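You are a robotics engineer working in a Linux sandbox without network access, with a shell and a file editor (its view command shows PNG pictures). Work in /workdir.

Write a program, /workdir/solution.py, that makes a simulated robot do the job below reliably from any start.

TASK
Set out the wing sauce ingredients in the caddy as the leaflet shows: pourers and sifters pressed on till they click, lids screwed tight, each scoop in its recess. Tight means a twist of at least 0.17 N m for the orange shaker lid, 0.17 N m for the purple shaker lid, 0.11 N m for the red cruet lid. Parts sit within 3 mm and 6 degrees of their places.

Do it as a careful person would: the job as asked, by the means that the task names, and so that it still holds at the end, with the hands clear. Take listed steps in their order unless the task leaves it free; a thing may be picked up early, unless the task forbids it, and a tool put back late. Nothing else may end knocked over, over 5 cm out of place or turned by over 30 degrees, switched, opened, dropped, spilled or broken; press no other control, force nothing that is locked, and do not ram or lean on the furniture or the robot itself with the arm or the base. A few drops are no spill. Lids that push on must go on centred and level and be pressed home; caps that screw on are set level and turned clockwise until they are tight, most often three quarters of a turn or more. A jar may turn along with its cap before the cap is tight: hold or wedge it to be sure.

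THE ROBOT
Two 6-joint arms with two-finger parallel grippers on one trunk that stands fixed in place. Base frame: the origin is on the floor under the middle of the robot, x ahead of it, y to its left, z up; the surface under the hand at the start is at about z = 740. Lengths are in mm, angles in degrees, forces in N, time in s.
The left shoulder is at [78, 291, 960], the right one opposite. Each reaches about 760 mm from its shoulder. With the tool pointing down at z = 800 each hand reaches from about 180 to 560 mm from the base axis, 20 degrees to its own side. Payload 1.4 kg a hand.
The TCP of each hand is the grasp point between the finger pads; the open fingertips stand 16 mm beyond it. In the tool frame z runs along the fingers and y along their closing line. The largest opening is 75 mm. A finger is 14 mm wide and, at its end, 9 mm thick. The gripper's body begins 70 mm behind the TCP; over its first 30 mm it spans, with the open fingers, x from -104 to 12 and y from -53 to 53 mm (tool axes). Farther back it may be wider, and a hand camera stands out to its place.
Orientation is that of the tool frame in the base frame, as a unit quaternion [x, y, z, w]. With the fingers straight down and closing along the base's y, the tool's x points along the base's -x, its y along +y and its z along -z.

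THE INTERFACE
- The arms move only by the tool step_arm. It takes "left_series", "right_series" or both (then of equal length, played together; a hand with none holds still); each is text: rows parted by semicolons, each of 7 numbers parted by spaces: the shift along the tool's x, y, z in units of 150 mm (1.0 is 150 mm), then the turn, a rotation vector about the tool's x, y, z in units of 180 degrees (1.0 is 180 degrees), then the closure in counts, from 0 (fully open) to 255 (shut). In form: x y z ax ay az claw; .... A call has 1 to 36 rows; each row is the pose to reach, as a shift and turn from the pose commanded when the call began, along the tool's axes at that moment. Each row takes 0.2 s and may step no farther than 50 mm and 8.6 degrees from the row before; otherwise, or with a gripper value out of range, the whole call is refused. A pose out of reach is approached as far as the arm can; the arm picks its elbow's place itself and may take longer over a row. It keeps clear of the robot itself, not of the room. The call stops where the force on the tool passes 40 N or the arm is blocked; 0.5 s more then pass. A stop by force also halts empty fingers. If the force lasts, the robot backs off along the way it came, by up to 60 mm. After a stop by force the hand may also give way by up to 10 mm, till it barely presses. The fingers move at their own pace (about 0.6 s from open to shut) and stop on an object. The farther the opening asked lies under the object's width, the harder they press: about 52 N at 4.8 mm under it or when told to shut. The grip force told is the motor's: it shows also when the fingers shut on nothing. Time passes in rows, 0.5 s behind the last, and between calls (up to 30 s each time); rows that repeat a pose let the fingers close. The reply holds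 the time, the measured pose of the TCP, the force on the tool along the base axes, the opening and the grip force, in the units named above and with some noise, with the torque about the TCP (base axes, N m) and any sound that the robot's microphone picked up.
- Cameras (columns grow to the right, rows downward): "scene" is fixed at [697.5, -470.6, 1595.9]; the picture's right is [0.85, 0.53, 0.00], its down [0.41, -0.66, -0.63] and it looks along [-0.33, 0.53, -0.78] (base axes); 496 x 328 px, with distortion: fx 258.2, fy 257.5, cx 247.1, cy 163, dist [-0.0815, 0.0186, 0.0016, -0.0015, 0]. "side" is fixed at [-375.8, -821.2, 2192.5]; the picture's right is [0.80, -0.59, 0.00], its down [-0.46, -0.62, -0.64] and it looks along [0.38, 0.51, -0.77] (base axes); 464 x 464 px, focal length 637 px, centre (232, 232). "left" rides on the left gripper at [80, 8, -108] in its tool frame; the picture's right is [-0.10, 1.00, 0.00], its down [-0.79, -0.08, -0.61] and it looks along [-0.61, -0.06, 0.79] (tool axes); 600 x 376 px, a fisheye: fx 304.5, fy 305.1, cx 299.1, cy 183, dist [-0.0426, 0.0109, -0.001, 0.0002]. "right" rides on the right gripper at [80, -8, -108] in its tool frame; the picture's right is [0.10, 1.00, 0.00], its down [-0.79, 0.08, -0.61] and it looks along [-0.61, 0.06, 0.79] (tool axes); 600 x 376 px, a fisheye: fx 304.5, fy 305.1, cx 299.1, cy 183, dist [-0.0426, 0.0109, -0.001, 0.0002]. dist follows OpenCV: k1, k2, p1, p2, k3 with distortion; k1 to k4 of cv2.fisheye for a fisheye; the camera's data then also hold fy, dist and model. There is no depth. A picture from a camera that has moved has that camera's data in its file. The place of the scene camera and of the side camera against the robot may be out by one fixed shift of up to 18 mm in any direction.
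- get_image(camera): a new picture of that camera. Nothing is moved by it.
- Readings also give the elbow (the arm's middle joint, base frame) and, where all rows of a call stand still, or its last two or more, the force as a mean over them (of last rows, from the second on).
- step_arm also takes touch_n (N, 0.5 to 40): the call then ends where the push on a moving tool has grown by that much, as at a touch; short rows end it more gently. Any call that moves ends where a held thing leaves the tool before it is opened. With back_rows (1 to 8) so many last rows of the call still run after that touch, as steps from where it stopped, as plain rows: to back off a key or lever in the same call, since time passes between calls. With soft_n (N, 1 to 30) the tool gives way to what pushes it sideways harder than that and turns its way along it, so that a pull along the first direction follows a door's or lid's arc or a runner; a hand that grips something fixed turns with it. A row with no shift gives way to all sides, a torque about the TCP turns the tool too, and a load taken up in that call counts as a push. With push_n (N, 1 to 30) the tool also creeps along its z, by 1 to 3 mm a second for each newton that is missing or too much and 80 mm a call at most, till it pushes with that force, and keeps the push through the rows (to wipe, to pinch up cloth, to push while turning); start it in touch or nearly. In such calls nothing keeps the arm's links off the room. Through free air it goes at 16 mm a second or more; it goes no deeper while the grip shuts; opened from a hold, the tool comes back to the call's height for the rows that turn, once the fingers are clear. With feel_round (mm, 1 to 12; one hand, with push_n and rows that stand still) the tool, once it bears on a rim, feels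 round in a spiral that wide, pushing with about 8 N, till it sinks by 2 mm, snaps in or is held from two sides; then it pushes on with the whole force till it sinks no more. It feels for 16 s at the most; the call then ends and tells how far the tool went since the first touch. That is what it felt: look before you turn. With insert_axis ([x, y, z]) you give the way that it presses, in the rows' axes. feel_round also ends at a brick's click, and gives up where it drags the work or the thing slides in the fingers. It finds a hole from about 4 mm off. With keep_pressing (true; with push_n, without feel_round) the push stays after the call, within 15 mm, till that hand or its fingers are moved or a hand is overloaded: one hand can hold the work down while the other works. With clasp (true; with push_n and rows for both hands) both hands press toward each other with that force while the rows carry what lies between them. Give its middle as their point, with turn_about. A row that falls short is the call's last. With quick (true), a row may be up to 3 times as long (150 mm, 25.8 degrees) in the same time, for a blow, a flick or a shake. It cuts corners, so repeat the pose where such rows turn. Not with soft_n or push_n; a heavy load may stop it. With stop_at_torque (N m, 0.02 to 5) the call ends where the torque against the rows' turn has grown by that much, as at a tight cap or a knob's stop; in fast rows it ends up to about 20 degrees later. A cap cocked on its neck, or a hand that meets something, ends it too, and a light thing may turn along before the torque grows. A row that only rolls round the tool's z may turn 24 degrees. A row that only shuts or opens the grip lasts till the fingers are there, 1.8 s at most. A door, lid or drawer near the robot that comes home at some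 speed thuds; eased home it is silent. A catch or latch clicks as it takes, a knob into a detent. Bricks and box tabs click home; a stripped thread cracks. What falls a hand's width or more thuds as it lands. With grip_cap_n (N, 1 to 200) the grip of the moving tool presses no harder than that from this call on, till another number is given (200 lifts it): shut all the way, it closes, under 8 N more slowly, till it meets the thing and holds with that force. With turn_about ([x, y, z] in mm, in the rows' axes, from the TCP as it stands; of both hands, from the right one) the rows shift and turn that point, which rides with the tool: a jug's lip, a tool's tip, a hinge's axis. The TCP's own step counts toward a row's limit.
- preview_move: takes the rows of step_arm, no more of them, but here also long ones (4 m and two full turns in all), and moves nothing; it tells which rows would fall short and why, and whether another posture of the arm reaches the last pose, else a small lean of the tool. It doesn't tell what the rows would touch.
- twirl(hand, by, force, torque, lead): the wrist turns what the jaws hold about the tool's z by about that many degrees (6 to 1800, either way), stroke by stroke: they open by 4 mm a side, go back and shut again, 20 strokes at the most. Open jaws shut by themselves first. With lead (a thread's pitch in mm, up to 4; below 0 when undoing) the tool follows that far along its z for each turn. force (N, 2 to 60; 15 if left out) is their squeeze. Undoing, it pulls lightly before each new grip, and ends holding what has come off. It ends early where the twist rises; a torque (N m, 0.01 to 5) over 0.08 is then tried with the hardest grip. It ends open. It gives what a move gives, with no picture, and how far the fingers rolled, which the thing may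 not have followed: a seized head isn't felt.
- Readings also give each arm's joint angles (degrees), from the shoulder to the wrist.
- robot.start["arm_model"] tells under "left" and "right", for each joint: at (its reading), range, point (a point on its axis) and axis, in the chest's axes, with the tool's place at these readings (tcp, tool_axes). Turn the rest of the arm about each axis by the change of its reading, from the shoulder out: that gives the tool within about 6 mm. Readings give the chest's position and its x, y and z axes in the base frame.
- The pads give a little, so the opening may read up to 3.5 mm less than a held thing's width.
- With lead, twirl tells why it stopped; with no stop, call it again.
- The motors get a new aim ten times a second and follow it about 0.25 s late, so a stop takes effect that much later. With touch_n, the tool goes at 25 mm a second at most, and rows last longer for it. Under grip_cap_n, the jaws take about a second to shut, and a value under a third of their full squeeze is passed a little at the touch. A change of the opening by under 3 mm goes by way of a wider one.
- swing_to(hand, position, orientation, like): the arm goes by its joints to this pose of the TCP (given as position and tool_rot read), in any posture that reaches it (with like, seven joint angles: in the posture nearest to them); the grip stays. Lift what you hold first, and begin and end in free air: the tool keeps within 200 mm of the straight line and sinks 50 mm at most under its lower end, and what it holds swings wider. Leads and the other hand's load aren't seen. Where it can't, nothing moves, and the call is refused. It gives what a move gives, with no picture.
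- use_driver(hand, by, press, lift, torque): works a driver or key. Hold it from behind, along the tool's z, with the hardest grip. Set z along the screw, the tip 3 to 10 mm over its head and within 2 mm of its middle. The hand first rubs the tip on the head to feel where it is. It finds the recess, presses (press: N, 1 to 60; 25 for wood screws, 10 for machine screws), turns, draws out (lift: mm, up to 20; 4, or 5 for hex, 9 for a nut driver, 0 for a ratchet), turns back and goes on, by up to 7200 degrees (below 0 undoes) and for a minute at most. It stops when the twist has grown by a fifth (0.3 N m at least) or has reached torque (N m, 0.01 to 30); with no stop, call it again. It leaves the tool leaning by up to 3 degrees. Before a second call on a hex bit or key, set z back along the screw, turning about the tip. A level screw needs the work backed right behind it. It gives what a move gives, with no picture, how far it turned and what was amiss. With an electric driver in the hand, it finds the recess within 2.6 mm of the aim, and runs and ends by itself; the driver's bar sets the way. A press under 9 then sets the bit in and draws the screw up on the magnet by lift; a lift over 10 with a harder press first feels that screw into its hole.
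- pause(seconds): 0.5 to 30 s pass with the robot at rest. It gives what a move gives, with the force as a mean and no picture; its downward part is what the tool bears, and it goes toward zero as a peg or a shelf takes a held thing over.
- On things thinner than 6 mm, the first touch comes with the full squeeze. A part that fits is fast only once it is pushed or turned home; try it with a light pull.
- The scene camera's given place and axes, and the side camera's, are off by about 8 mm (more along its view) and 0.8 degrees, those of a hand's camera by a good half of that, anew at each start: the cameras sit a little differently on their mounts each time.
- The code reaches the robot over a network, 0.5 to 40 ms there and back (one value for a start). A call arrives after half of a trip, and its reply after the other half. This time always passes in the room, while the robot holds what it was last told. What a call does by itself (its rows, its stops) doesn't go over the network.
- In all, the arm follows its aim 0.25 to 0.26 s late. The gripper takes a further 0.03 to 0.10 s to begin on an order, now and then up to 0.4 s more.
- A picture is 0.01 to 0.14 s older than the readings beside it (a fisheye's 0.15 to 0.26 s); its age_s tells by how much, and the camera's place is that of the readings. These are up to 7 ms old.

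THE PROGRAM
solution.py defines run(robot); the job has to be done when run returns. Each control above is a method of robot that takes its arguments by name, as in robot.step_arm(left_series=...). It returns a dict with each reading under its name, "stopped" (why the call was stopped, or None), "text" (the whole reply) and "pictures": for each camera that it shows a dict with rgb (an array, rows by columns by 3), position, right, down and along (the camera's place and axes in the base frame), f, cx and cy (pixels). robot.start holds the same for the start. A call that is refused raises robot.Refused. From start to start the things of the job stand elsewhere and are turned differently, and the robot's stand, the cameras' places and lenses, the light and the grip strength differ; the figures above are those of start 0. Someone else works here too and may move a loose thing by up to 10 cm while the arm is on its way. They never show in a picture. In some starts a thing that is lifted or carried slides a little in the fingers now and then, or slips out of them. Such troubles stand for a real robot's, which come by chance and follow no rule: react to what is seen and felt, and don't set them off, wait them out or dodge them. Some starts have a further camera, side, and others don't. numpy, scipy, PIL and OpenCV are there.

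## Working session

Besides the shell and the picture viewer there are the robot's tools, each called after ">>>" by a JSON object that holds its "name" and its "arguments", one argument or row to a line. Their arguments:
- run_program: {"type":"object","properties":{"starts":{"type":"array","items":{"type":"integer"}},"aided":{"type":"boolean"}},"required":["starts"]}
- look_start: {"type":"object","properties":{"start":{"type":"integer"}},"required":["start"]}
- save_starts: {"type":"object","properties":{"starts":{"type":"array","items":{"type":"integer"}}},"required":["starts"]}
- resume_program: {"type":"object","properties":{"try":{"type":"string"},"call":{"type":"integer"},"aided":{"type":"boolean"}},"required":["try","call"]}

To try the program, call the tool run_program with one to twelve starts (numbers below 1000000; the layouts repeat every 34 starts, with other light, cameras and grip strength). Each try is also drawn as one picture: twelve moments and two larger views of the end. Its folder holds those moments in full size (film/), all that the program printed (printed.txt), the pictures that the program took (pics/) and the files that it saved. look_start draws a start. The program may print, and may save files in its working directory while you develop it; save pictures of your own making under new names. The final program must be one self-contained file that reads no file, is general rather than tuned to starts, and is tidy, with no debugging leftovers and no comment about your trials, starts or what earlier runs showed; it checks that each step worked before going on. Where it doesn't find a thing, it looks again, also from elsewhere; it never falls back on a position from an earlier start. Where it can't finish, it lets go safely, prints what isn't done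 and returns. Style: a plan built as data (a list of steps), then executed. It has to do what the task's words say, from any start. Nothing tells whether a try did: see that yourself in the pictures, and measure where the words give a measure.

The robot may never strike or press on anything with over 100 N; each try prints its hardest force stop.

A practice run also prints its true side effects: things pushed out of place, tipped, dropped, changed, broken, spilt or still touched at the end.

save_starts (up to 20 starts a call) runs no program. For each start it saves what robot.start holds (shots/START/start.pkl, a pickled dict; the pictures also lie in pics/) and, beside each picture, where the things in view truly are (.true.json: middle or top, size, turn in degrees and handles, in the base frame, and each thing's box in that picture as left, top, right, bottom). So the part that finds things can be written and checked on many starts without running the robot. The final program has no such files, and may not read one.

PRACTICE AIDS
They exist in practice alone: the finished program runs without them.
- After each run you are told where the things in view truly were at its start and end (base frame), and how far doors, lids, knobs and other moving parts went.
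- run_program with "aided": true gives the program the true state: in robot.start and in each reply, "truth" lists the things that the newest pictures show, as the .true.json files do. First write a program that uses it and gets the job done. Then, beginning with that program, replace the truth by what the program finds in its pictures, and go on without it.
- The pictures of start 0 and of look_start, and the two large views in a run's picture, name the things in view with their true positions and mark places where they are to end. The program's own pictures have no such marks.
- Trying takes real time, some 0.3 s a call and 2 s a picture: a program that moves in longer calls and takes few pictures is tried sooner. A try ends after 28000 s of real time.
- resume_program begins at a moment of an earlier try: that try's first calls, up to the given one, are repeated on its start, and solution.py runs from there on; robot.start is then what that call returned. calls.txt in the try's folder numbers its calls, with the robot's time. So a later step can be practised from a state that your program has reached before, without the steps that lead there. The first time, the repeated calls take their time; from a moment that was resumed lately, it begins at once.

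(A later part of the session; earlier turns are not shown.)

```bash
cd /workdir && cat src/00_geometry.py src/01_vision.py
```

```text
"""Sets out the wing sauce caddy as its leaflet shows.

Both arms are first calibrated against the caddy with their hand cameras. Every thing is then
found in the pictures by fitting a model of its edges, and the steps of PLAN are carried out,
each one checked and tried again where it did not work. Lengths are in mm, angles in degrees.
"""
from copy import copy
from dataclasses import dataclass, field, replace
from functools import lru_cache

import cv2
import numpy as np
from numpy.lib.stride_tricks import sliding_window_view
from scipy.fft import fft2, ifft2, next_fast_len
from scipy.optimize import linear_sum_assignment
from scipy.sparse.csgraph import dijkstra
from scipy.spatial.transform import Rotation

# ---------------------------------------------------------------------------- geometry

TABLE_Z = 740.0
UP = np.array([0.0, 0.0, 1.0])


def axis_turn(axis, angle):
    """Rotation about x (0), y (1) or z (2); takes arrays of angles too."""
    a = np.radians(angle)
    i, j = (axis + 1) % 3, (axis + 2) % 3
    rot = np.zeros(np.shape(a) + (3, 3))
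    rot[..., axis, axis] = 1
    rot[..., i, i] = rot[..., j, j] = np.cos(a)
    rot[..., j, i] = np.sin(a)
    rot[..., i, j] = -np.sin(a)
    return rot


def rx(angle):
    return axis_turn(0, angle)


def ry(angle):
    return axis_turn(1, angle)


def rz(angle):
    return axis_turn(2, angle)


def turn(vector):
    vector = np.asarray(vector, float)
    flat = Rotation.from_rotvec(np.radians(vector.reshape(-1, 3))).as_matrix()
    return flat.reshape(vector.shape[:-1] + (3, 3))


def turn_vector(rot):
    flat = Rotation.from_matrix(rot.reshape(-1, 3, 3)).as_rotvec(degrees=True)
    return flat.reshape(rot.shape[:-2] + (3,))


def pose(rot=np.eye(3), place=(0.0, 0.0, 0.0)):
    place = np.asarray(place, float)
    out = np.zeros(np.broadcast_shapes(rot.shape[:-2], place.shape[:-1]) + (4, 4))
    out[..., :3, :3], out[..., :3, 3], out[..., 3, 3] = rot, place, 1
    return out


def shift(x, y, z):
    return pose(place=(x, y, z))


def raised(frame, height):
    return shift(0, 0, height) @ frame


def rotate(rot, vector):
    return (rot @ np.asarray(vector, float)[..., None])[..., 0]


def inverse(frame):
    back = np.swapaxes(frame[..., :3, :3], -1, -2)
    return pose(back, -rotate(back, frame[..., :3, 3]))


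def apply(frame, points):
    """Points (n x 3, or one) seen through a frame, or through each of many frames."""
    points = np.asarray(points, float)
    if points.ndim == 1:
        return frame[..., :3, :3] @ points + frame[..., :3, 3]
    return points @ np.swapaxes(frame[..., :3, :3], -1, -2) + frame[..., None, :3, 3]


def twist(frame):
    return np.concatenate([frame[..., :3, 3], turn_vector(frame[..., :3, :3])], -1)


def from_twist(six):
    six = np.asarray(six, float)
    return pose(turn(six[..., 3:]), six[..., :3])


def norm(vector):
    return np.linalg.norm(vector, axis=-1)


def unit(vector):
    return vector / (norm(vector)[..., None] + 1e-12)


def wrap(angle, period=360.0):
    return (angle + period / 2) % period - period / 2


def yaw_of(frame):
    return np.degrees(np.arctan2(frame[..., 1, 0] - frame[..., 0, 1], frame[..., 0, 0] + frame[..., 1, 1]))


def lean_of(frame):
    return np.degrees(np.arccos(np.clip(frame[..., 2, 2], -1, 1)))


def upright(frame):
    return pose(rz(yaw_of(frame)), frame[..., :3, 3])


def between(start, end, count):
    """Poses on the straight way from start (left out) to end."""
    part = np.arange(1, count + 1)[:, None] / count
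    swing = turn_vector(start[:3, :3].T @ end[:3, :3])
    return pose(start[:3, :3] @ turn(part * swing), start[:3, 3] + part * (end[:3, 3] - start[:3, 3]))


# ---------------------------------------------------------------------------- kinematics

SIDE = {"left": 1.0, "right": -1.0}
DOWN = np.diag([-1.0, 1.0, -1.0])
JOINT_LOW = np.array([-148.0, -88.0, 2.0, -88.0, 2.0, -118.0])
JOINT_HIGH = np.array([173.0, 118.0, 175.0, 88.0, 178.0, 118.0])
UPPER_ARM, FOREARM, WRIST, HAND = (0, 0, 264.0), (245.0, 0, 60.0), (0, 0, -74.0), (-44.0, 0, -166.3)


def shoulder(hand):
    return np.array([60.0, 300.0 * SIDE[hand], 960.0])


def forward(hand, q):
    """Tool pose at these joint angles, and the places of shoulder, elbow and both wrist joints."""
    q, side = np.asarray(q, float), SIDE[hand]
    rot = rz(-side * q[..., 0])
    chain = [shoulder(hand) + rot @ [20.0, 0, 0]]
    for angle, link in ((q[..., 1], UPPER_ARM), (q[..., 2] - 90, FOREARM), (q[..., 3] - 90, WRIST)):
        rot = rot @ ry(angle)
        chain.append(chain[-1] + rot @ link)
    rot = rot @ rx(side * (q[..., 4] - 90)) @ rz(side * q[..., 5])
    return pose(rot @ DOWN, chain[-1] + rot @ HAND), np.stack(chain, -2)


def joints_for(hand, tool):
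    """Joint angles of a tool pose with the elbow up; NaN where it is too far."""
    side = SIDE[hand]
    wrist = apply(tool, HAND) - shoulder(hand)
    pan = np.degrees(np.arctan2(wrist[..., 1], wrist[..., 0]))
    rot = rz(-pan) @ tool[..., :3, :3] @ DOWN
    pitch = np.arctan2(rot[..., 0, 2], rot[..., 2, 2])
    out = np.hypot(wrist[..., 0], wrist[..., 1]) - 20 - WRIST[2] * np.sin(pitch)
    up = wrist[..., 2] - WRIST[2] * np.cos(pitch)
    upper, fore = UPPER_ARM[2], np.hypot(FOREARM[0], FOREARM[2])
    cosine = (out ** 2 + up ** 2 - upper ** 2 - fore ** 2) / (2 * upper * fore)
    bend = np.arccos(np.where(np.abs(cosine) <= 1, cosine, np.nan))
    lift = np.degrees(np.arctan2(out, up) - np.arctan2(fore * np.sin(bend), upper + fore * np.cos(bend)))
    elbow = np.degrees(bend + np.arctan2(FOREARM[2], FOREARM[0]))
    sideways = -np.degrees(np.arcsin(np.clip(rot[..., 1, 2], -1, 1)))
    roll = np.degrees(np.arctan2(rot[..., 1, 0], rot[..., 1, 1]))
    return np.stack([-side * pan, lift, elbow, np.degrees(pitch) + 180 - lift - elbow,
                     90 + side * sideways, side * roll], -1)


def tool_pose(place, heading, tilt):
    """The tool with a level closing line, its fingers leaning by tilt toward the heading."""
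    return pose(rz(heading) @ ry(-np.asarray(tilt, float)) @ DOWN, place)


def bearing(hand, place):
    away = np.asarray(place)[..., :2] - shoulder(hand)[:2]
    return np.degrees(np.arctan2(away[..., 1], away[..., 0]))


def nominal_mount(hand):
    """Where a hand's camera is said to be, in the tool's frame."""
    side = SIDE[hand]
    return pose(rz(5.61 * side) @ ry(-37.74) @ rz(90), (79.7, 7.8 * side, -108.3))

# ---------------------------------------------------------------------------- pictures


def sample(image, uv, mode=cv2.INTER_LINEAR):
    """Image values at the pixel places uv (... x 2); zero outside."""
    flat = np.asarray(uv, np.float32).reshape(-1, 2)
    count = len(flat)
    flat = np.concatenate([flat, np.zeros((-count % 1024 or 1024 * (count == 0), 2), np.float32)])
    values = cv2.remap(image, flat.reshape(-1, 1024, 2), None, mode)
    return values.reshape((-1,) + image.shape[2:])[:count].reshape(np.shape(uv)[:-1] + image.shape[2:])


class Shot:
    """One picture of a hand's fisheye camera."""

    def __init__(self, picture, hand, opening=75.0):
        self.hand, self.opening = hand, opening
        self.rgb = picture["rgb"].astype(np.float32)
        self.focal = np.array([picture["f"], picture["fy"]])
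        self.centre = np.array([picture["cx"], picture["cy"]])
        self.dist = np.array(picture["dist"], float)
        axes = Rotation.from_matrix(np.array([picture[k] for k in ("right", "down", "along")], float).T)
        self.camera = pose(axes.as_matrix(), picture["position"])
        self.joints = joints_for(hand, self.camera @ inverse(nominal_mount(hand)))
        rows, columns = np.indices(self.rgb.shape[:2])
        self.lit = np.hypot(columns - self.centre[0], rows - self.centre[1]) < 1.02 * self.focal[0]
        self.lit[:2] = self.lit[-2:] = self.lit[:, :2] = self.lit[:, -2:] = False
        self.clear = self.lit.astype(np.uint8)

    def project(self, points):
        """Pixels of points given in the camera's frame."""
        radius = np.hypot(points[..., 0], points[..., 1]) + 1e-9
        angle = np.arctan2(radius, points[..., 2])
        bent = angle * (1 + np.polyval(np.r_[self.dist[::-1], 0], np.minimum(angle, 1.6) ** 2))
        return points[..., :2] * (bent / radius)[..., None] * self.focal + self.centre

    def rays(self, uv):
        flat = (np.asarray(uv, float) - self.centre) / self.focal
        angle = bent = norm(flat) + 1e-9
        for _ in range(6):
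            angle = bent / (1 + np.polyval(np.r_[self.dist[::-1], 0], angle ** 2))
        return np.concatenate([flat * (np.sin(angle) / bent)[..., None], np.cos(angle)[..., None]], -1)

    def pixels(self, points):
        """Pixels of points given in the base frame."""
        return self.project((points - self.camera[:3, 3]) @ self.camera[:3, :3])

    def on_plane(self, uv, height):
        """Where the rays of these pixels meet a level plane."""
        rays = self.rays(uv) @ self.camera[:3, :3].T
        return self.camera[:3, 3] + rays * ((height - self.camera[2, 3]) / np.minimum(rays[..., 2], -1e-3))[..., None]

    def quality(self, points, cameras=None):
        """How well points on the table show, from this camera or from others like it; 1 is good."""
        cameras = self.camera if cameras is None else cameras
        seen = apply(inverse(cameras), points)
        clear = sample(cv2.erode(self.clear, np.ones((25, 25), np.uint8)), self.project(seen), cv2.INTER_NEAREST)
        return 300.0 * clear * (cameras[..., 2, 3, None] - points[:, 2]) / norm(seen) ** 2


@lru_cache(maxsize=6)
def slopes(shot, blur):
    """Colour gradients along columns and rows, as parts of the local brightness."""
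    soft = cv2.GaussianBlur(shot.rgb, (0, 0), blur)
    level = cv2.GaussianBlur(cv2.transform(shot.rgb, np.full((3, 3), 1 / 3)), (0, 0), blur + 1) + 25
    return [cv2.Sobel(soft, cv2.CV_32F, dx, 1 - dx, scale=(blur + 0.6) / 8) / level for dx in (1, 0)]


@dataclass
class Edges:
    """Sample points on a model's edges: place, direction, the way inward, colour step and weight."""
    places: np.ndarray
    along: np.ndarray
    inward: np.ndarray
    step: np.ndarray
    weight: np.ndarray

    def __getitem__(self, chosen):
        return Edges(*(column[chosen] for column in vars(self).values()))

    def __len__(self):
        return len(self.places)

    @staticmethod
    def of(places, along, inward, step=(0, 0, 0), weight=1.0):
        """A step of zero stands for any change of colour."""
        full = [np.broadcast_to(np.asarray(v, float), places.shape) for v in (along, inward, step)]
        return Edges(places, *full[:2], unit(full[2]), np.broadcast_to(weight, len(places)))

    @staticmethod
    def join(parts):
        return Edges(*(np.concatenate(columns) for columns in zip(*(vars(p).values() for p in parts))))


@dataclass
class Fit:
    """A model's pose in the camera's frame and how well the picture bears it out."""
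    frame: np.ndarray
    information: np.ndarray
    support: float
    seen: float
    surprise: float


def edge_pixels(shot, edges, frame):
    """Pixels of the edge points, their inward normals and how they move with the model's twist."""
    uv = shot.project(apply(frame, edges.places))
    tangent = shot.project(apply(frame, edges.places + 0.01 * edges.along)) - uv
    inward = shot.project(apply(frame, edges.places + 0.01 * edges.inward)) - uv
    normal = unit(tangent[:, ::-1] * [1, -1])
    normal *= np.where((normal * inward).sum(1) < 0, -1, 1)[:, None]
    moved = shot.project(apply(frame @ from_twist(0.01 * np.eye(6)), edges.places))
    return uv, normal, (moved - uv).transpose(1, 2, 0) / 0.01


def edge_strength(shot, blur, uv, normal, step):
    """How strongly the picture shows each edge (last but one axis of uv) at these pixels."""
    by_column, by_row = (sample(slope, uv) for slope in slopes(shot, blur))
    nx, ny = normal[:, :1].astype(np.float32), normal[:, 1:].astype(np.float32)
    across, along = by_column * nx + by_row * ny, by_row * nx - by_column * ny
    size = np.sqrt(np.einsum("...k,...k->...", across, across))
    strength = np.where(step.any(1), np.einsum("...nk,nk->...n", across, step.astype(np.float32)), size)
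    return np.maximum(strength - 0.5 * np.sqrt(np.einsum("...k,...k->...", along, along)), 0)


def nearest_edges(shot, uv, normal, step, reach):
    """Offsets along the normals to the best edge within reach, and the strengths there."""
    offsets = np.arange(-reach - 0.5, reach + 0.51, 0.5)
    strength = edge_strength(shot, 0.7, uv + offsets[:, None, None] * normal, normal, step)
    before, here, after = strength[:-2], strength[1:-1], strength[2:]
    peak = (here >= before) & (here > after)
    merit = peak * here / (here + EDGE_STRENGTH) * np.exp(-0.7 * (offsets[1:-1, None] / reach) ** 2)
    best, index = merit.argmax(0), np.arange(len(uv))
    found = merit[best, index] > 0
    offsets = offsets[1:-1][best]
    low, middle, high = edge_strength(shot, 0.7, uv + (offsets + [[-1], [0], [1]])[..., None] * normal, normal, step)
    fine = np.clip(0.5 * (low - high) / np.minimum(low - 2 * middle + high, -1e-6), -0.5, 0.5)
    return offsets + fine, here[best, index] * found


EDGE_STRENGTH = 0.06


def search(shot, edges, frame, root, rng):
    """The twist, within the spread whose root is given, that lays the edges best on the picture's."""
    edges = edges[::1 + len(edges) // 160]
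    uv, normal, motion = edge_pixels(shot, edges, frame)
    motion = (motion @ root).astype(np.float32)
    across = np.einsum("nd,ndk->nk", normal, motion)
    if np.sqrt((across ** 2).sum(1).mean()) < 0.7:
        return np.zeros(6)
    mean, spread, best = np.zeros(6), 1.2 * np.eye(6), np.zeros(6)
    for count in (1500, 700, 500, 400, 300):
        pixels = np.sqrt(((across @ spread) ** 2).sum(1).mean())
        blur = 0.7 if pixels < 3 else 1.5 if pixels < 9 else 2.5
        tries = np.vstack([best, mean + rng.standard_normal((count, 6)) @ spread.T]).astype(np.float32)
        at = (tries @ motion.reshape(-1, 6).T).reshape(len(tries), -1, 2) + uv.astype(np.float32)
        strength = edge_strength(shot, blur, at, normal, edges.step)
        shown = np.where(sample(shot.clear, at, cv2.INTER_NEAREST), strength / (strength + EDGE_STRENGTH), 0.25)
        merit = shown @ edges.weight / edges.weight.sum() - 0.004 * (tries ** 2).sum(1)
        order = np.argsort(-merit)[:count // 25]
        best, mean = tries[order[0]], tries[order[:6]].mean(0)
        spread = np.linalg.cholesky(np.cov(tries[order].T) + 0.1 * spread @ spread.T)
        if pixels < 0.8:
            break
    return root @ best


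def locate(shot, model, frame, sigma, hidden=None):
    """Fits a model, expected at frame (camera's frame) within sigma, to the edges in a picture.

    sigma holds six deviations (shift and turn in the model's axes) or their covariance. model
    gives its edges as seen from an eye; hidden tells which points (camera's frame) are covered.
    """
    covariance = np.diag(np.square(sigma)) if np.ndim(sigma) == 1 else sigma
    prior, root, expected = np.linalg.inv(covariance), np.linalg.cholesky(covariance), frame

    def in_view(at):
        edges = model(inverse(at)[:3, 3])
        points = apply(at, edges.places)
        clear = sample(shot.clear, shot.project(points), cv2.INTER_NEAREST) > 0
        if hidden is not None:
            clear &= ~hidden(points)
        return edges[clear], edges.weight[clear].sum() / max(edges.weight.sum(), 1e-9)

    for stage, reach in enumerate((None, 2.5, 2.0, 1.5, 1.5)):
        edges, seen = in_view(frame)
        if len(edges) < 10:
            return Fit(expected, np.zeros((6, 6)), 0.0, 0.0, 0.0)
        if reach is None:
            frame = frame @ from_twist(search(shot, edges, frame, root, np.random.default_rng(stage)))
            continue
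        uv, normal, motion = edge_pixels(shot, edges, frame)
        slope = np.einsum("nd,ndk->nk", normal, motion)
        offset, strength = nearest_edges(shot, uv, normal, edges.step, reach)
        trust = strength / (strength + EDGE_STRENGTH)
        away, change = twist(inverse(expected) @ frame), np.zeros(6)
        for scale in (reach / 2, 0.7, 0.5, 0.5):
            weight = 2.0 * edges.weight * trust ** 2 / (1 + ((offset - slope @ change) / scale) ** 2)
            information = slope.T @ (slope * weight[:, None])
            change = np.linalg.solve(information + prior, slope.T @ (weight * offset) - prior @ away)
        frame = frame @ from_twist(change)
    agrees = np.minimum(2 * trust, 1) * np.exp(-0.5 * ((offset - slope @ change) / 0.8) ** 2)
    away = twist(inverse(expected) @ frame)
    return Fit(frame, information, float(agrees @ edges.weight / edges.weight.sum()), float(seen),
               float(np.sqrt(away @ prior @ away)))


class Grid:
    """A level raster over the table; its rows go with x, its columns with y."""

    def __init__(self, low, high, pitch):
        self.low, self.pitch = np.array(low, float), pitch
        self.shape = tuple(next_fast_len(int(size)) * 4 for size in np.ceil((high - self.low) / pitch / 4))
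        self.xy = self.low + pitch * np.stack(np.indices(self.shape), -1)

    def view(self, shot, height):
        """The picture as it lies on the plane at this height, and where it shows that plane."""
        coarse = self.xy[::4, ::4] + 1.5 * self.pitch
        uv = shot.pixels(np.concatenate([coarse, np.full(coarse.shape[:2] + (1,), height)], -1))
        uv = cv2.resize(uv.astype(np.float32), self.shape[::-1])
        return cv2.remap(shot.rgb, uv, None, cv2.INTER_LINEAR), cv2.remap(shot.clear, uv, None, cv2.INTER_NEAREST)

    def peaks(self, score, apart, count):
        """Cells of the highest scores, each the best within some distance."""
        size = 2 * int(apart / self.pitch) + 1
        cells = np.argwhere((score >= cv2.dilate(score, np.ones((size, size), np.uint8))) & (score > 0))
        return [tuple(cell) for cell in cells[np.argsort(-score[tuple(cells.T)])[:count]]]


def edge_field(colours, clear, blur):
    """Edges as complex numbers: twice their direction, and a size that saturates."""
    soft, total = cv2.GaussianBlur(colours, (0, 0), 0.7), np.ones((1, 3))
    level = cv2.GaussianBlur(cv2.transform(colours, total / 3), (0, 0), 2) + 25
    down, across = cv2.Sobel(soft, cv2.CV_32F, 0, 1), cv2.Sobel(soft, cv2.CV_32F, 1, 0)
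    real, imaginary = cv2.transform(down * down - across * across, total), cv2.transform(2 * down * across, total)
    scale = cv2.erode(clear, np.ones((5, 5), np.uint8)) / (np.hypot(real, imaginary) + (8 * EDGE_STRENGTH * level) ** 2)
    return cv2.GaussianBlur(real * scale, (0, 0), blur) + 1j * cv2.GaussianBlur(imaginary * scale, (0, 0), blur)


def sweep(shot, edges, grid, height, yaws, blur, count, favour=1.0):
    """The likeliest (score, frame) for a model of level edges that stands on a plane."""
    levels = np.unique(edges.places[:, 2])
    spectra = [fft2(edge_field(*grid.view(shot, height + level), blur)) for level in levels]
    scores = []
    for yaw in yaws:
        cells = np.round(edges.places @ rz(yaw).T / grid.pitch).astype(int)[:, :2] % grid.shape
        inward = edges.inward @ rz(yaw).T
        phase, total = edges.weight * (inward[:, 0] + 1j * inward[:, 1]) ** 2, 0
        for level, spectrum in zip(levels, spectra):
            pattern, chosen = np.zeros(grid.shape, np.complex64), edges.places[:, 2] == level
            np.add.at(pattern, tuple(cells[chosen].T), phase[chosen])
            total = total + spectrum * fft2(pattern).conj()
        scores.append(ifft2(total).real / edges.weight.sum())
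    score, turned = np.max(scores, 0) * favour, np.argmax(scores, 0)
    return [(score[cell], pose(rz(yaws[turned[cell]]), np.r_[grid.xy[cell], height]))
            for cell in grid.peaks(score, 12, count)]
```

```bash
cd /workdir && cat src/02_shapes.py src/02t_things.py src/03_calibration.py
```

```text
# ---------------------------------------------------------------------------- shapes


@dataclass(frozen=True)
class Block:
    """An upright prism with rounded corners; its foot is narrower all round by taper. With a wall, it is hollow."""
    width: float
    depth: float
    corner: float
    low: float
    high: float
    x: float = 0.0
    y: float = 0.0
    taper: float = 0.0
    wall: float = 0.0

    def distance(self, points):
        """Signed distance of points from the block."""
        height = points[..., 2]
        over_x = np.abs(points[..., 0] - self.x) - self.width / 2 + self.corner
        over_y = np.abs(points[..., 1] - self.y) - self.depth / 2 + self.corner
        side = np.hypot(np.maximum(over_x, 0), np.maximum(over_y, 0)) - self.corner
        side += np.minimum(np.maximum(over_x, over_y), 0)
        if self.taper:
            side += self.taper * np.clip((self.high - height) / (self.high - self.low), 0, 1)
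        if self.wall:
            side = np.abs(side + self.wall / 2) - self.wall / 2
        level = np.maximum(self.low - height, height - self.high)
        return np.hypot(np.maximum(side, 0), np.maximum(level, 0)) + np.minimum(np.maximum(side, level), 0)

    def outline(self, count):
        """Points spread evenly round the top face, and their outward normals."""
        a, b = self.width / 2 - self.corner, self.depth / 2 - self.corner
        arc = np.pi / 2 * self.corner + 1e-6
        marks = np.cumsum([0, 2 * b, arc, 2 * a, arc, 2 * b, arc, 2 * a, arc]) + 1e-9 * np.arange(9)
        way = (np.arange(count) + 0.5) / count * marks[-1]
        angle = np.interp(way, marks, np.pi / 2 * np.array([0, 0, 1, 1, 2, 2, 3, 3, 4]))
        normal = np.stack([np.cos(angle), np.sin(angle), 0 * angle], -1)
        core = np.stack([np.interp(way, marks, a * np.array([1, 1, 1, -1, -1, -1, -1, 1, 1])) + self.x,
                         np.interp(way, marks, b * np.array([-1, 1, 1, 1, 1, -1, -1, -1, -1])) + self.y,
                         np.full(count, self.high)], -1)
        return core + self.corner * normal, normal

    def rim(self, count, step=(0, 0, 0), weight=1.0):
        places, normal = self.outline(count)
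        return Edges.of(places, np.cross(UP, normal), -normal, step, weight)

    def foot(self, count, eye, step=(0, 0, 0), weight=1.0):
        """The part of the lower edge that faces the eye."""
        places, normal = self.outline(count)
        places = places - self.taper * normal - (self.high - self.low) * UP
        return Edges.of(places, np.cross(UP, normal), -normal, step, weight)[self.facing(count, eye) > 0]

    def facing(self, count, eye):
        places, normal = self.outline(count)
        return ((eye - places) * (normal - UP * self.taper / (self.high - self.low))).sum(1)

    def limbs(self, count, eye, step=(0, 0, 0), weight=1.0):
        """The upright edges of the silhouette."""
        places, normal = self.outline(120)
        facing = self.facing(120, eye) > 0
        turning = np.flatnonzero(facing != np.roll(facing, 1))
        down = -self.taper * normal[turning] - (self.high - self.low) * UP
        part = np.linspace(0.12, 0.88, count)[:, None, None]
        return Edges.of((places[turning] + part * down).reshape(-1, 3), np.tile(unit(down), (count, 1)),
                        np.tile(-normal[turning], (count, 1)), step, weight)

    def crosses(self, eye, points, margin=0.0, beyond=False):
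        """Whether the block lies between the eye and each point (or on the ray behind it)."""
        way = points - eye
        rise = np.where(np.abs(way[:, 2]) < 1e-6, 1e-6, way[:, 2])
        ends = (np.array([[self.low - margin], [self.high + margin]]) - eye[2]) / rise
        near, far = np.clip(np.sort(ends, 0), *((1, 3) if beyond else (0, 1)))
        part = near + np.linspace(0.02, 0.98, 10)[:, None] * (far - near)
        return (far > near) & (self.distance(eye + part[..., None] * way).min(0) < margin)


def disc(diameter, low, high, **more):
    return Block(diameter, diameter, diameter / 2, low, high, **more)


def square(side, corner, low, high, **more):
    return Block(side, side, corner, low, high, **more)


# The caddy's frame: origin under its middle, x along the row of wells, y toward the wells.
DECK_Z, RIM_Z, STEP_Y, WELL_Y, LABEL_Y, BOWL_Y, FOOT_Y = 18.0, 33.8, 40.0, 74.2, 31.3, -1.8, -95.8
COLUMNS = (-125.9, -63.9, -2.9, 63.1, 129.1)
CADDY_BLOCKS = (Block(324, 220, 0, 0, DECK_Z), Block(324, 70, 0, 0, RIM_Z, y=75))
WELLS = tuple(square(side, corner, 0, RIM_Z, x=x, y=WELL_Y) for x, side, corner in
              zip(COLUMNS, (43.6, 48.7, 43.9, 52.7, 46.8), (21.8, 24.35, 7, 7, 7)))
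LABELS = tuple(Block(56.6, 13.8, 0, 0, DECK_Z, x=x, y=LABEL_Y) for x in COLUMNS)
LABEL_STEPS = ((-1, -0.3, 0.5), (-1, -0.2, 0), (-0.5, -1, -0.5), (-1, -0.9, 0.3), (-0.5, -1, -0.5))
RECESSES = tuple(disc(size, 0, DECK_Z, x=x, y=y) for x, bowl in zip(COLUMNS[1:], (33.4, 24.5, 29.2, 40.8))
                 for size, y in ((bowl, BOWL_Y), (12.0, FOOT_Y)))
DARKER = (-1, -1, -0.6)


def caddy_edges(eye):
    parts = [label.rim(28, step) for label, step in zip(LABELS, LABEL_STEPS)]
    parts += [well.rim(28, DARKER) for well in WELLS]
    parts += [recess.rim(18 if recess.width > 20 else 10, DARKER) for recess in RECESSES]
    deck = CADDY_BLOCKS[0].rim(90, weight=0.5)
    parts += [deck[deck.places[:, 1] < STEP_Y], CADDY_BLOCKS[1].rim(70, weight=0.5)]
    edges = Edges.join(parts)
    return edges[(edges.places[:, 2] > DECK_Z) | ~CADDY_BLOCKS[1].crosses(eye, edges.places, 0.7)]


# A finger's outline in the tool's frame, y counted outward from its pad.
FINGER_FRONT = np.array([[6.5, 2.3, 15.45], [7.05, 6.45, -10.7], [7.5, 23.15, -52.45]])
FINGER_BACK = np.array([[-7.0, 0, 15.5], [-17.7, 0, 3.3], [-52.9, 1.7, -40.0]])
FINGER_ROOT = np.array([[9, 0, -62], [9, 25, -62], [-70, 0, -62], [-70, 25, -62], [-20, 23, -48]])


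def on_finger(points, side, opening):
    return (points + [-0.5, opening / 2, -3.4]) * [1, side, 1]


def finger_edges(opening):
    parts = []
    for side in (-1, 1):
        front, back = on_finger(FINGER_FRONT, side, opening), on_finger(FINGER_BACK, side, opening)
        for line, count, inward in ((front[:2], 12, -side), (front[1:], 14, -side), (back[:2], 5, side),
                                    (back[1:], 17, side)):
            places = line[0] + np.linspace(0.1, 0.8 if inward == side else 0.9, count)[:, None] * (line[1] - line[0])
            parts.append(Edges.of(places, unit(line[1] - line[0]), (0, inward, 0), (-1, -1, -1)))
        tip = on_finger(np.array([[7.0, 0.7, 15.7]]), side, opening)
        parts.append(Edges.of(tip, (0, 1, 0), (0, 0, -1), (-1, -1, -1), 4.0))
    return Edges.join(parts)


def gripper_hulls(opening):
    """Corner points of the convex pieces of the gripper that its camera sees."""
    front, back = FINGER_FRONT, FINGER_BACK
    pieces = [np.vstack([front[:2], back[:2], [[7, 0, 16], [7, 0, -11], [-29, 0, -11]]]),
              np.vstack([front[1:], back[2:], FINGER_ROOT, [[7, 0, -11], [-29, 0, -11]]])]
    hulls = [on_finger(piece, side, opening) for piece in pieces for side in (-1, 1)]
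    bar = np.array([[x, y, z] for x in (9, -20) for y in (-40, 25) for z in (-60, -70)])
    body = np.array([[x, y, z] for x in (12, -60) for y in (-54, 54) for z in (-70, -95)])
    return hulls + [on_finger(bar, -1, opening), body]

# ---------------------------------------------------------------------------- things


@dataclass(frozen=True)
class Kind:
    """What is known of a thing beforehand. Its frame has its origin under its upright axis.

    drawn lists blocks, the one of its colour first, each with the weights of its rim, its sides and its foot.
    colour is a logarithm, taken against the caddy's bamboo. grips lists places to hold it by, each as
    (point under the fingertips, width, headings); period is the turn after which it looks the same.
    """
    name: str
    family: str
    colour: tuple
    drawn: tuple
    solids: tuple
    grips: tuple
    period: float = 0.0
    weight: float = 0.0

    @property
    def top(self):
        return max(block.high for block in self.solids)

    def edges(self, eye):
        parts = []
        for block, rim, sides, foot in self.drawn:
            around = 4 * int(np.clip((block.width + block.depth) / 7, 3, 11))
            upward = int(np.clip((block.high - block.low) / 4 + 1, 2, 10))
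            own = Edges.join([block.rim(around, weight=rim), block.limbs(upward, eye, weight=sides),
                              block.foot(around, eye, weight=foot)])
            own = own[own.weight > 0]
            for other, _, solid, _ in self.drawn:
                if self.family != "bottle" and solid and other.high > block.high:
                    own = own[~other.crosses(eye, own.places, -0.3)]
            parts.append(own)
        return Edges.join(parts)

    def rims(self, only_round):
        return Edges.join([block.rim(40, weight=rim) for block, rim, _, _ in self.drawn
                           if rim == 1 and (block.depth == 2 * block.corner or not only_round)])


def cruet(name, colour, weight, side, corner, neck, bore, heights):
    fill, shoulder_z, neck_z, top = heights
    tube = disc(neck, neck_z, top)
    drawn = ((square(side - 3.8, corner - 1.9, 4, fill), 1, 1, 0.6), (tube, 1, 1, 1), (disc(bore, 0, top), 0.4, 0, 0))
    solids = (square(side, corner, 0, shoulder_z), disc(neck, shoulder_z, neck_z, taper=(neck - side) / 2), tube)
    return Kind(name, "bottle", colour, drawn, solids, (((0, 0, neck_z + 2), neck, None),),
                0 if 2 * corner == side else 90, weight)


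def shaker(name, colour, weight, side, mouth, ring, fill, top):
    drawn = ((square(side - 4, 7.6, 5, fill), 1, 1, 0.6), (disc(mouth, top - 8, top), 1, 1, 0),
             (disc(mouth - 4, 0, top), 0.6, 0, 0), (disc(ring, top - 16, top - 8), 0.5, 1, 1))
    solids = (square(side, 9, 0, top - 22), disc(ring, 0, top - 8), disc(mouth, 0, top))
    return Kind(name, "bottle", colour, drawn, solids, (((0, 0, top - 14), ring, None),), 90, weight)


def pourer(name, colour, size):
    collar, spout = disc(size, 0, 13.8), disc(14.6, 13.8, 29.2)
    return Kind(name, "pourer", colour, ((collar, 1, 1, 1), (spout, 1, 1, 0), (disc(10.4, 0, 29.2), 1, 0, 0)),
                (collar, spout), (((0, 0, 2.5), size, None),))


def cap(name, family, colour, size, top, grip_low):
    body = disc(size, 0, top)
    return Kind(name, family, colour, ((body, 1, 1, 1),), (body,), (((0, 0, grip_low), size, None),))


def scoop(name, size, top):
    bowl, peg = disc(size, 0, top, taper=size / 10), disc(8, 0, 10, y=FOOT_Y - BOWL_Y)
    start = size / 2 + 9.6
    handle = Block(12.5, 101.5 - start, 3, 10.5, 15.2, y=-(101.5 + start) / 2)
    neck = Block(9, 12, 0, top - 4, top, y=-size / 2 - 5)
    grips = tuple(((0, -along, 7.0), 12.5, (90, -90)) for along in (start + 9, start + 24, 76))
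    slanted = tuple(90 + lean + back for lean in (-45, -30, -15, 0, 15, 30, 45) for back in (0, 180))
    return Kind(name, "scoop", (-2.45, -2.1, -0.9), ((bowl, 1, 1, 1), (handle, 1, 0, 1)), (bowl, handle, peg, neck),
                grips + (((0, 0, top - 5), size, slanted),), 360)


KINDS = {kind.name: kind for kind in (
    cruet("soy cruet", (-0.95, -0.75, -0.25), 2.2, 41, 20.5, 19.3, 14.5, (78.2, 84, 101, 122)),
    cruet("vinegar cruet", (0.27, 0.5, 0.8), 2.5, 46, 23, 24.7, 19.8, (78.6, 84, 101, 126)),
    cruet("maple cruet", (0.0, -0.2, -0.22), 3.7, 44.5, 9, 23.1, 18.4, (85.7, 92, 108, 128)),
    shaker("ginger shaker", (-0.03, 0.1, 0.27), 1.5, 42, 29.7, 36.1, 61.2, 88),
    shaker("garlic shaker", (0.13, 0.4, 0.82), 1.8, 50.5, 37.4, 43.4, 66.8, 94),
    pourer("blue pourer", (-1.7, -0.9, 0.1), 26), pourer("beige pourer", (0.0, 0.1, 0.35), 31.8),
    cap("yellow sifter", "sifter", (0.1, 0.2, -0.4), 35.1, 8.6, 1.5),
    cap("white sifter", "sifter", (0.2, 0.4, 0.9), 42.5, 8.6, 1.5),
    cap("red cruet lid", "lid", (0.0, -1.0, -0.5), 29.4, 16.5, 4),
    cap("orange shaker lid", "lid", (0.1, -0.2, -0.9), 42.4, 19.3, 5),
    cap("purple shaker lid", "lid", (-0.5, -0.6, 0.5), 50.5, 19.3, 5),
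    scoop("half teaspoon scoop", 22.2, 11.6), scoop("teaspoon scoop", 27.5, 13.2),
    scoop("half tablespoon scoop", 31.6, 15.0), scoop("tablespoon scoop", 39.6, 19.0))}

TRAY_RIM, TRAY_FLOOR = Block(320, 240, 16, 0, 12, wall=3), Block(320, 240, 16, 0, 4)
CARD_LEAN, CARD_WIDTH, CARD_HEIGHT = 29.5, 425.0, 304.0
BLUER = (-0.3, 0.3, 1)


def tray_edges(eye):
    return TRAY_RIM.rim(140, BLUER)


def leaflet_edges(eye):
    """The leaflet's frame has its origin in the middle of its foot, and x toward its back."""
    part, slope, sideways = np.linspace(0.03, 0.97, 30)[:, None], ry(CARD_LEAN) @ UP, np.array([0, 1.0, 0])
    return Edges.join([Edges.of((part - 0.5) * CARD_WIDTH * sideways, sideways, slope, BLUER)]
                      + [Edges.of(side * CARD_WIDTH / 2 * sideways + part * CARD_HEIGHT * slope, slope, -side * sideways)
                         for side in (-1, 1)])
# ---------------------------------------------------------------------------- calibration

# How the true arm may differ from its readings: (count, deviation) of each kind of error.
ARM_ERRORS = {"base_shift": (3, 5.0), "base_lean": (2, 0.8), "zero": (6, 2.0), "sag": (3, 0.8), "slack": (6, 0.12),
              "length": (3, 0.7), "lens_shift": (3, 4.0), "lens_turn": (3, 0.35), "drift": (6, 0.07)}
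ERROR_SIGMA = np.concatenate([[sigma] * count for count, sigma in ARM_ERRORS.values()])
ERROR_SPLITS = np.cumsum([count for count, _ in ARM_ERRORS.values()])[:-1]


def true_camera(hand, q, play, errors):
    """Where a hand's camera truly is at these joint readings; play is the side each gear lies on."""
    e, side = dict(zip(ARM_ERRORS, np.split(errors, ERROR_SPLITS, -1))), SIDE[hand]
    tool, chain = forward(hand, q)
    elbow, wrist, gripper = (norm((place - chain[..., 0, :])[..., :2])
                             for place in (chain[..., 1, :], chain[..., 2, :], apply(tool, (-44, 0, -110))))
    elbow = elbow * np.sign(q[..., 1])
    levers = np.stack([(gripper + 0.9 * wrist + 1.2 * elbow) / 1000, (gripper + 0.9 * wrist - 1.9 * elbow) / 500,
                       (gripper - wrist) / 100], -1)
    q = q + e["zero"] + e["slack"] * play + e["drift"]
    q[..., 1:4] += e["sag"] * levers
    rot = rx(e["base_lean"][..., 0]) @ ry(e["base_lean"][..., 1]) @ rz(-side * q[..., 0])
    place = shoulder(hand) + e["base_shift"] + rot @ [20.0, 0, 0]
    for k, (angle, link) in enumerate(((q[..., 1], UPPER_ARM), (q[..., 2] - 90, FOREARM), (q[..., 3] - 90, WRIST))):
        rot = rot @ ry(angle)
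        place = place + rot @ link + e["length"][..., k:k + 1] * (rot @ unit(np.array(link)))
    rot = rot @ rx(side * (q[..., 4] - 90)) @ rz(side * q[..., 5])
    return pose(rot @ DOWN, place + rot @ HAND) @ nominal_mount(hand) @ pose(turn(e["lens_turn"]), e["lens_shift"])


class Calibration:
    """A Kalman filter over both arms' errors and the caddy's place, fed by pictures of the caddy."""

    def __init__(self):
        size = len(ERROR_SIGMA)
        self.part = {hand: slice(k * size, (k + 1) * size) for k, hand in enumerate(SIDE)}
        self.sigma = np.r_[ERROR_SIGMA, ERROR_SIGMA, 300.0, 300.0, 90.0]
        self.state, self.covariance = np.zeros(len(self.sigma)), np.diag(self.sigma ** 2)
        self.mount = {hand: nominal_mount(hand) for hand in SIDE}
        self.last = {}

    @staticmethod
    def _caddy(state):
        return pose(rz(state[..., -1]), np.stack([state[..., -3], state[..., -2], TABLE_Z + 0 * state[..., -1]], -1))

    @property
    def caddy(self):
        return self._caddy(self.state)

    def camera(self, hand, q, play):
        return true_camera(hand, q, play, self.state[self.part[hand]])

    def tool(self, hand, q, play):
        return self.camera(hand, q, play) @ inverse(self.mount[hand])

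    def travel(self, hand, q):
        """The small errors that no model explains fade and come anew as the arm moves."""
        moved = np.abs(q - self.last.get(hand, q))
        keep = np.exp(-moved / 8 - norm(moved) / 40)
        drift = np.arange(self.part[hand].stop - 6, self.part[hand].stop)
        self.state[drift] *= keep
        self.covariance[drift] *= keep[:, None]
        self.covariance[:, drift] *= keep
        self.covariance[drift, drift] += (1 - keep ** 2) * self.sigma[drift] ** 2 + 0.01 ** 2
        self.last[hand] = q

    def loosen(self, shift_by, turn_by):
        """The caddy may have moved by about this much."""
        self.covariance[-3:, -3:] += np.diag(np.square([shift_by, shift_by, turn_by]))

    def _view(self, shot, around):
        """The caddy in the camera's frame at a state, and how its twist goes with the state."""
        states = around + np.vstack([np.zeros(len(around)), 1e-3 * np.eye(len(around))])
        views = inverse(true_camera(shot.hand, shot.joints, shot.play, states[:, self.part[shot.hand]]))
        views = views @ self._caddy(states)
        return views[0], twist(inverse(views[0]) @ views[1:]).T / 1e-3

    def expect(self, shot):
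        self.travel(shot.hand, shot.joints)
        view, slope = self._view(shot, self.state)
        return view, slope @ self.covariance @ slope.T

    def update(self, shot, fit, around=None):
        self.travel(shot.hand, shot.joints)
        around = self.state if around is None else around
        view, slope = self._view(shot, around)
        miss = twist(inverse(view) @ fit.frame) - slope @ (self.state - around)
        noise = 2 * np.linalg.inv(fit.information + 1e-4 * np.eye(6))
        gain = self.covariance @ slope.T @ np.linalg.inv(slope @ self.covariance @ slope.T + noise)
        self.state = self.state + gain @ miss
        self.covariance = self.covariance - gain @ slope @ self.covariance
        self.covariance = (self.covariance + self.covariance.T) / 2

    def start_over(self, sightings):
        """Solves anew from (shot, fit) pairs, however far the arms are out."""
        caddy = sightings[0][0].camera @ sightings[0][1].frame
        around = np.r_[np.zeros(len(self.sigma) - 3), caddy[:2, 3], yaw_of(caddy)]
        for _ in range(3):
            self.state = np.r_[np.zeros(len(around) - 3), around[-3:]]
            self.covariance, self.last = np.diag(self.sigma ** 2), {}
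            for shot, fit in sightings:
                self.update(shot, fit, around)
            around = self.state


def cover_gripper(shot, mount, margin=2.5):
    """Marks the pixels that the hand's own gripper covers."""
    shot.clear = shot.lit.astype(np.uint8)
    part = np.linspace(0, 1, 5)[:, None, None, None]
    for hull in gripper_hulls(shot.opening):
        points = (hull[:, None] + part * (hull[None] - hull[:, None])).reshape(-1, 3)
        corners = cv2.convexHull(np.round(8 * shot.project(apply(inverse(mount), points))).astype(np.int32))
        cv2.fillConvexPoly(shot.clear, corners, 0, shift=3)
        cv2.polylines(shot.clear, [corners], True, 0, int(2 * margin), shift=3)


def find_mount(shots):
    """The camera's true place on the gripper, from the fingers' outlines in some of its pictures."""
    nominal, total, moment = nominal_mount(shots[0].hand), np.zeros((6, 6)), np.zeros(6)
    sigma = np.array([5, 4, 5, 0.3, 0.3, 0.3])
    shots = [copy(shot) for shot in shots]
    for shot in shots:
        shot.clear = shot.lit.astype(np.uint8)
    fits = [locate(shot, lambda eye: finger_edges(shot.opening), inverse(nominal), sigma) for shot in shots]
    best = max(fit.support for fit in fits)
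    for fit in fits:
        if fit.support > best - 0.12:
            total += fit.information
            moment += fit.information @ twist(nominal @ fit.frame)
    return inverse(from_twist(np.linalg.solve(total + 1e-6 * np.eye(6), moment))) @ nominal


def find_caddy(shot, hidden=None):
    """Looks for the caddy anywhere in a picture, even before the arm is calibrated."""
    grid, best = Grid((60, -270), (830, 500), 3.0), None
    edges = caddy_edges(np.array([0, 0, 1000.0]))
    hints = [hint for error in (-44, -22, 0, 22, 44)
             for hint in sweep(shot, edges, grid, TABLE_Z + error, np.arange(0, 360, 4), 1.5, 3)]
    for _, frame in sorted(hints, key=lambda hint: -hint[0])[:6]:
        frame = inverse(shot.camera) @ frame
        ray = unit(inverse(frame)[:3, 3])
        covariance = np.diag(np.square([4, 4, 4, 3, 3, 2.0]))
        covariance[:3, :3] += 15 ** 2 * np.outer(ray, ray)
        for part in (1, 0.5, 0.2):
            fit = locate(shot, caddy_edges, frame, part * covariance, hidden)
            frame = fit.frame
        if fit.seen > 0.35 and (best is None or fit.support > best.support):
            best = fit
        if best is not None and best.support > 0.72:
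            break
    return best if best is not None and best.support > 0.6 else None
```

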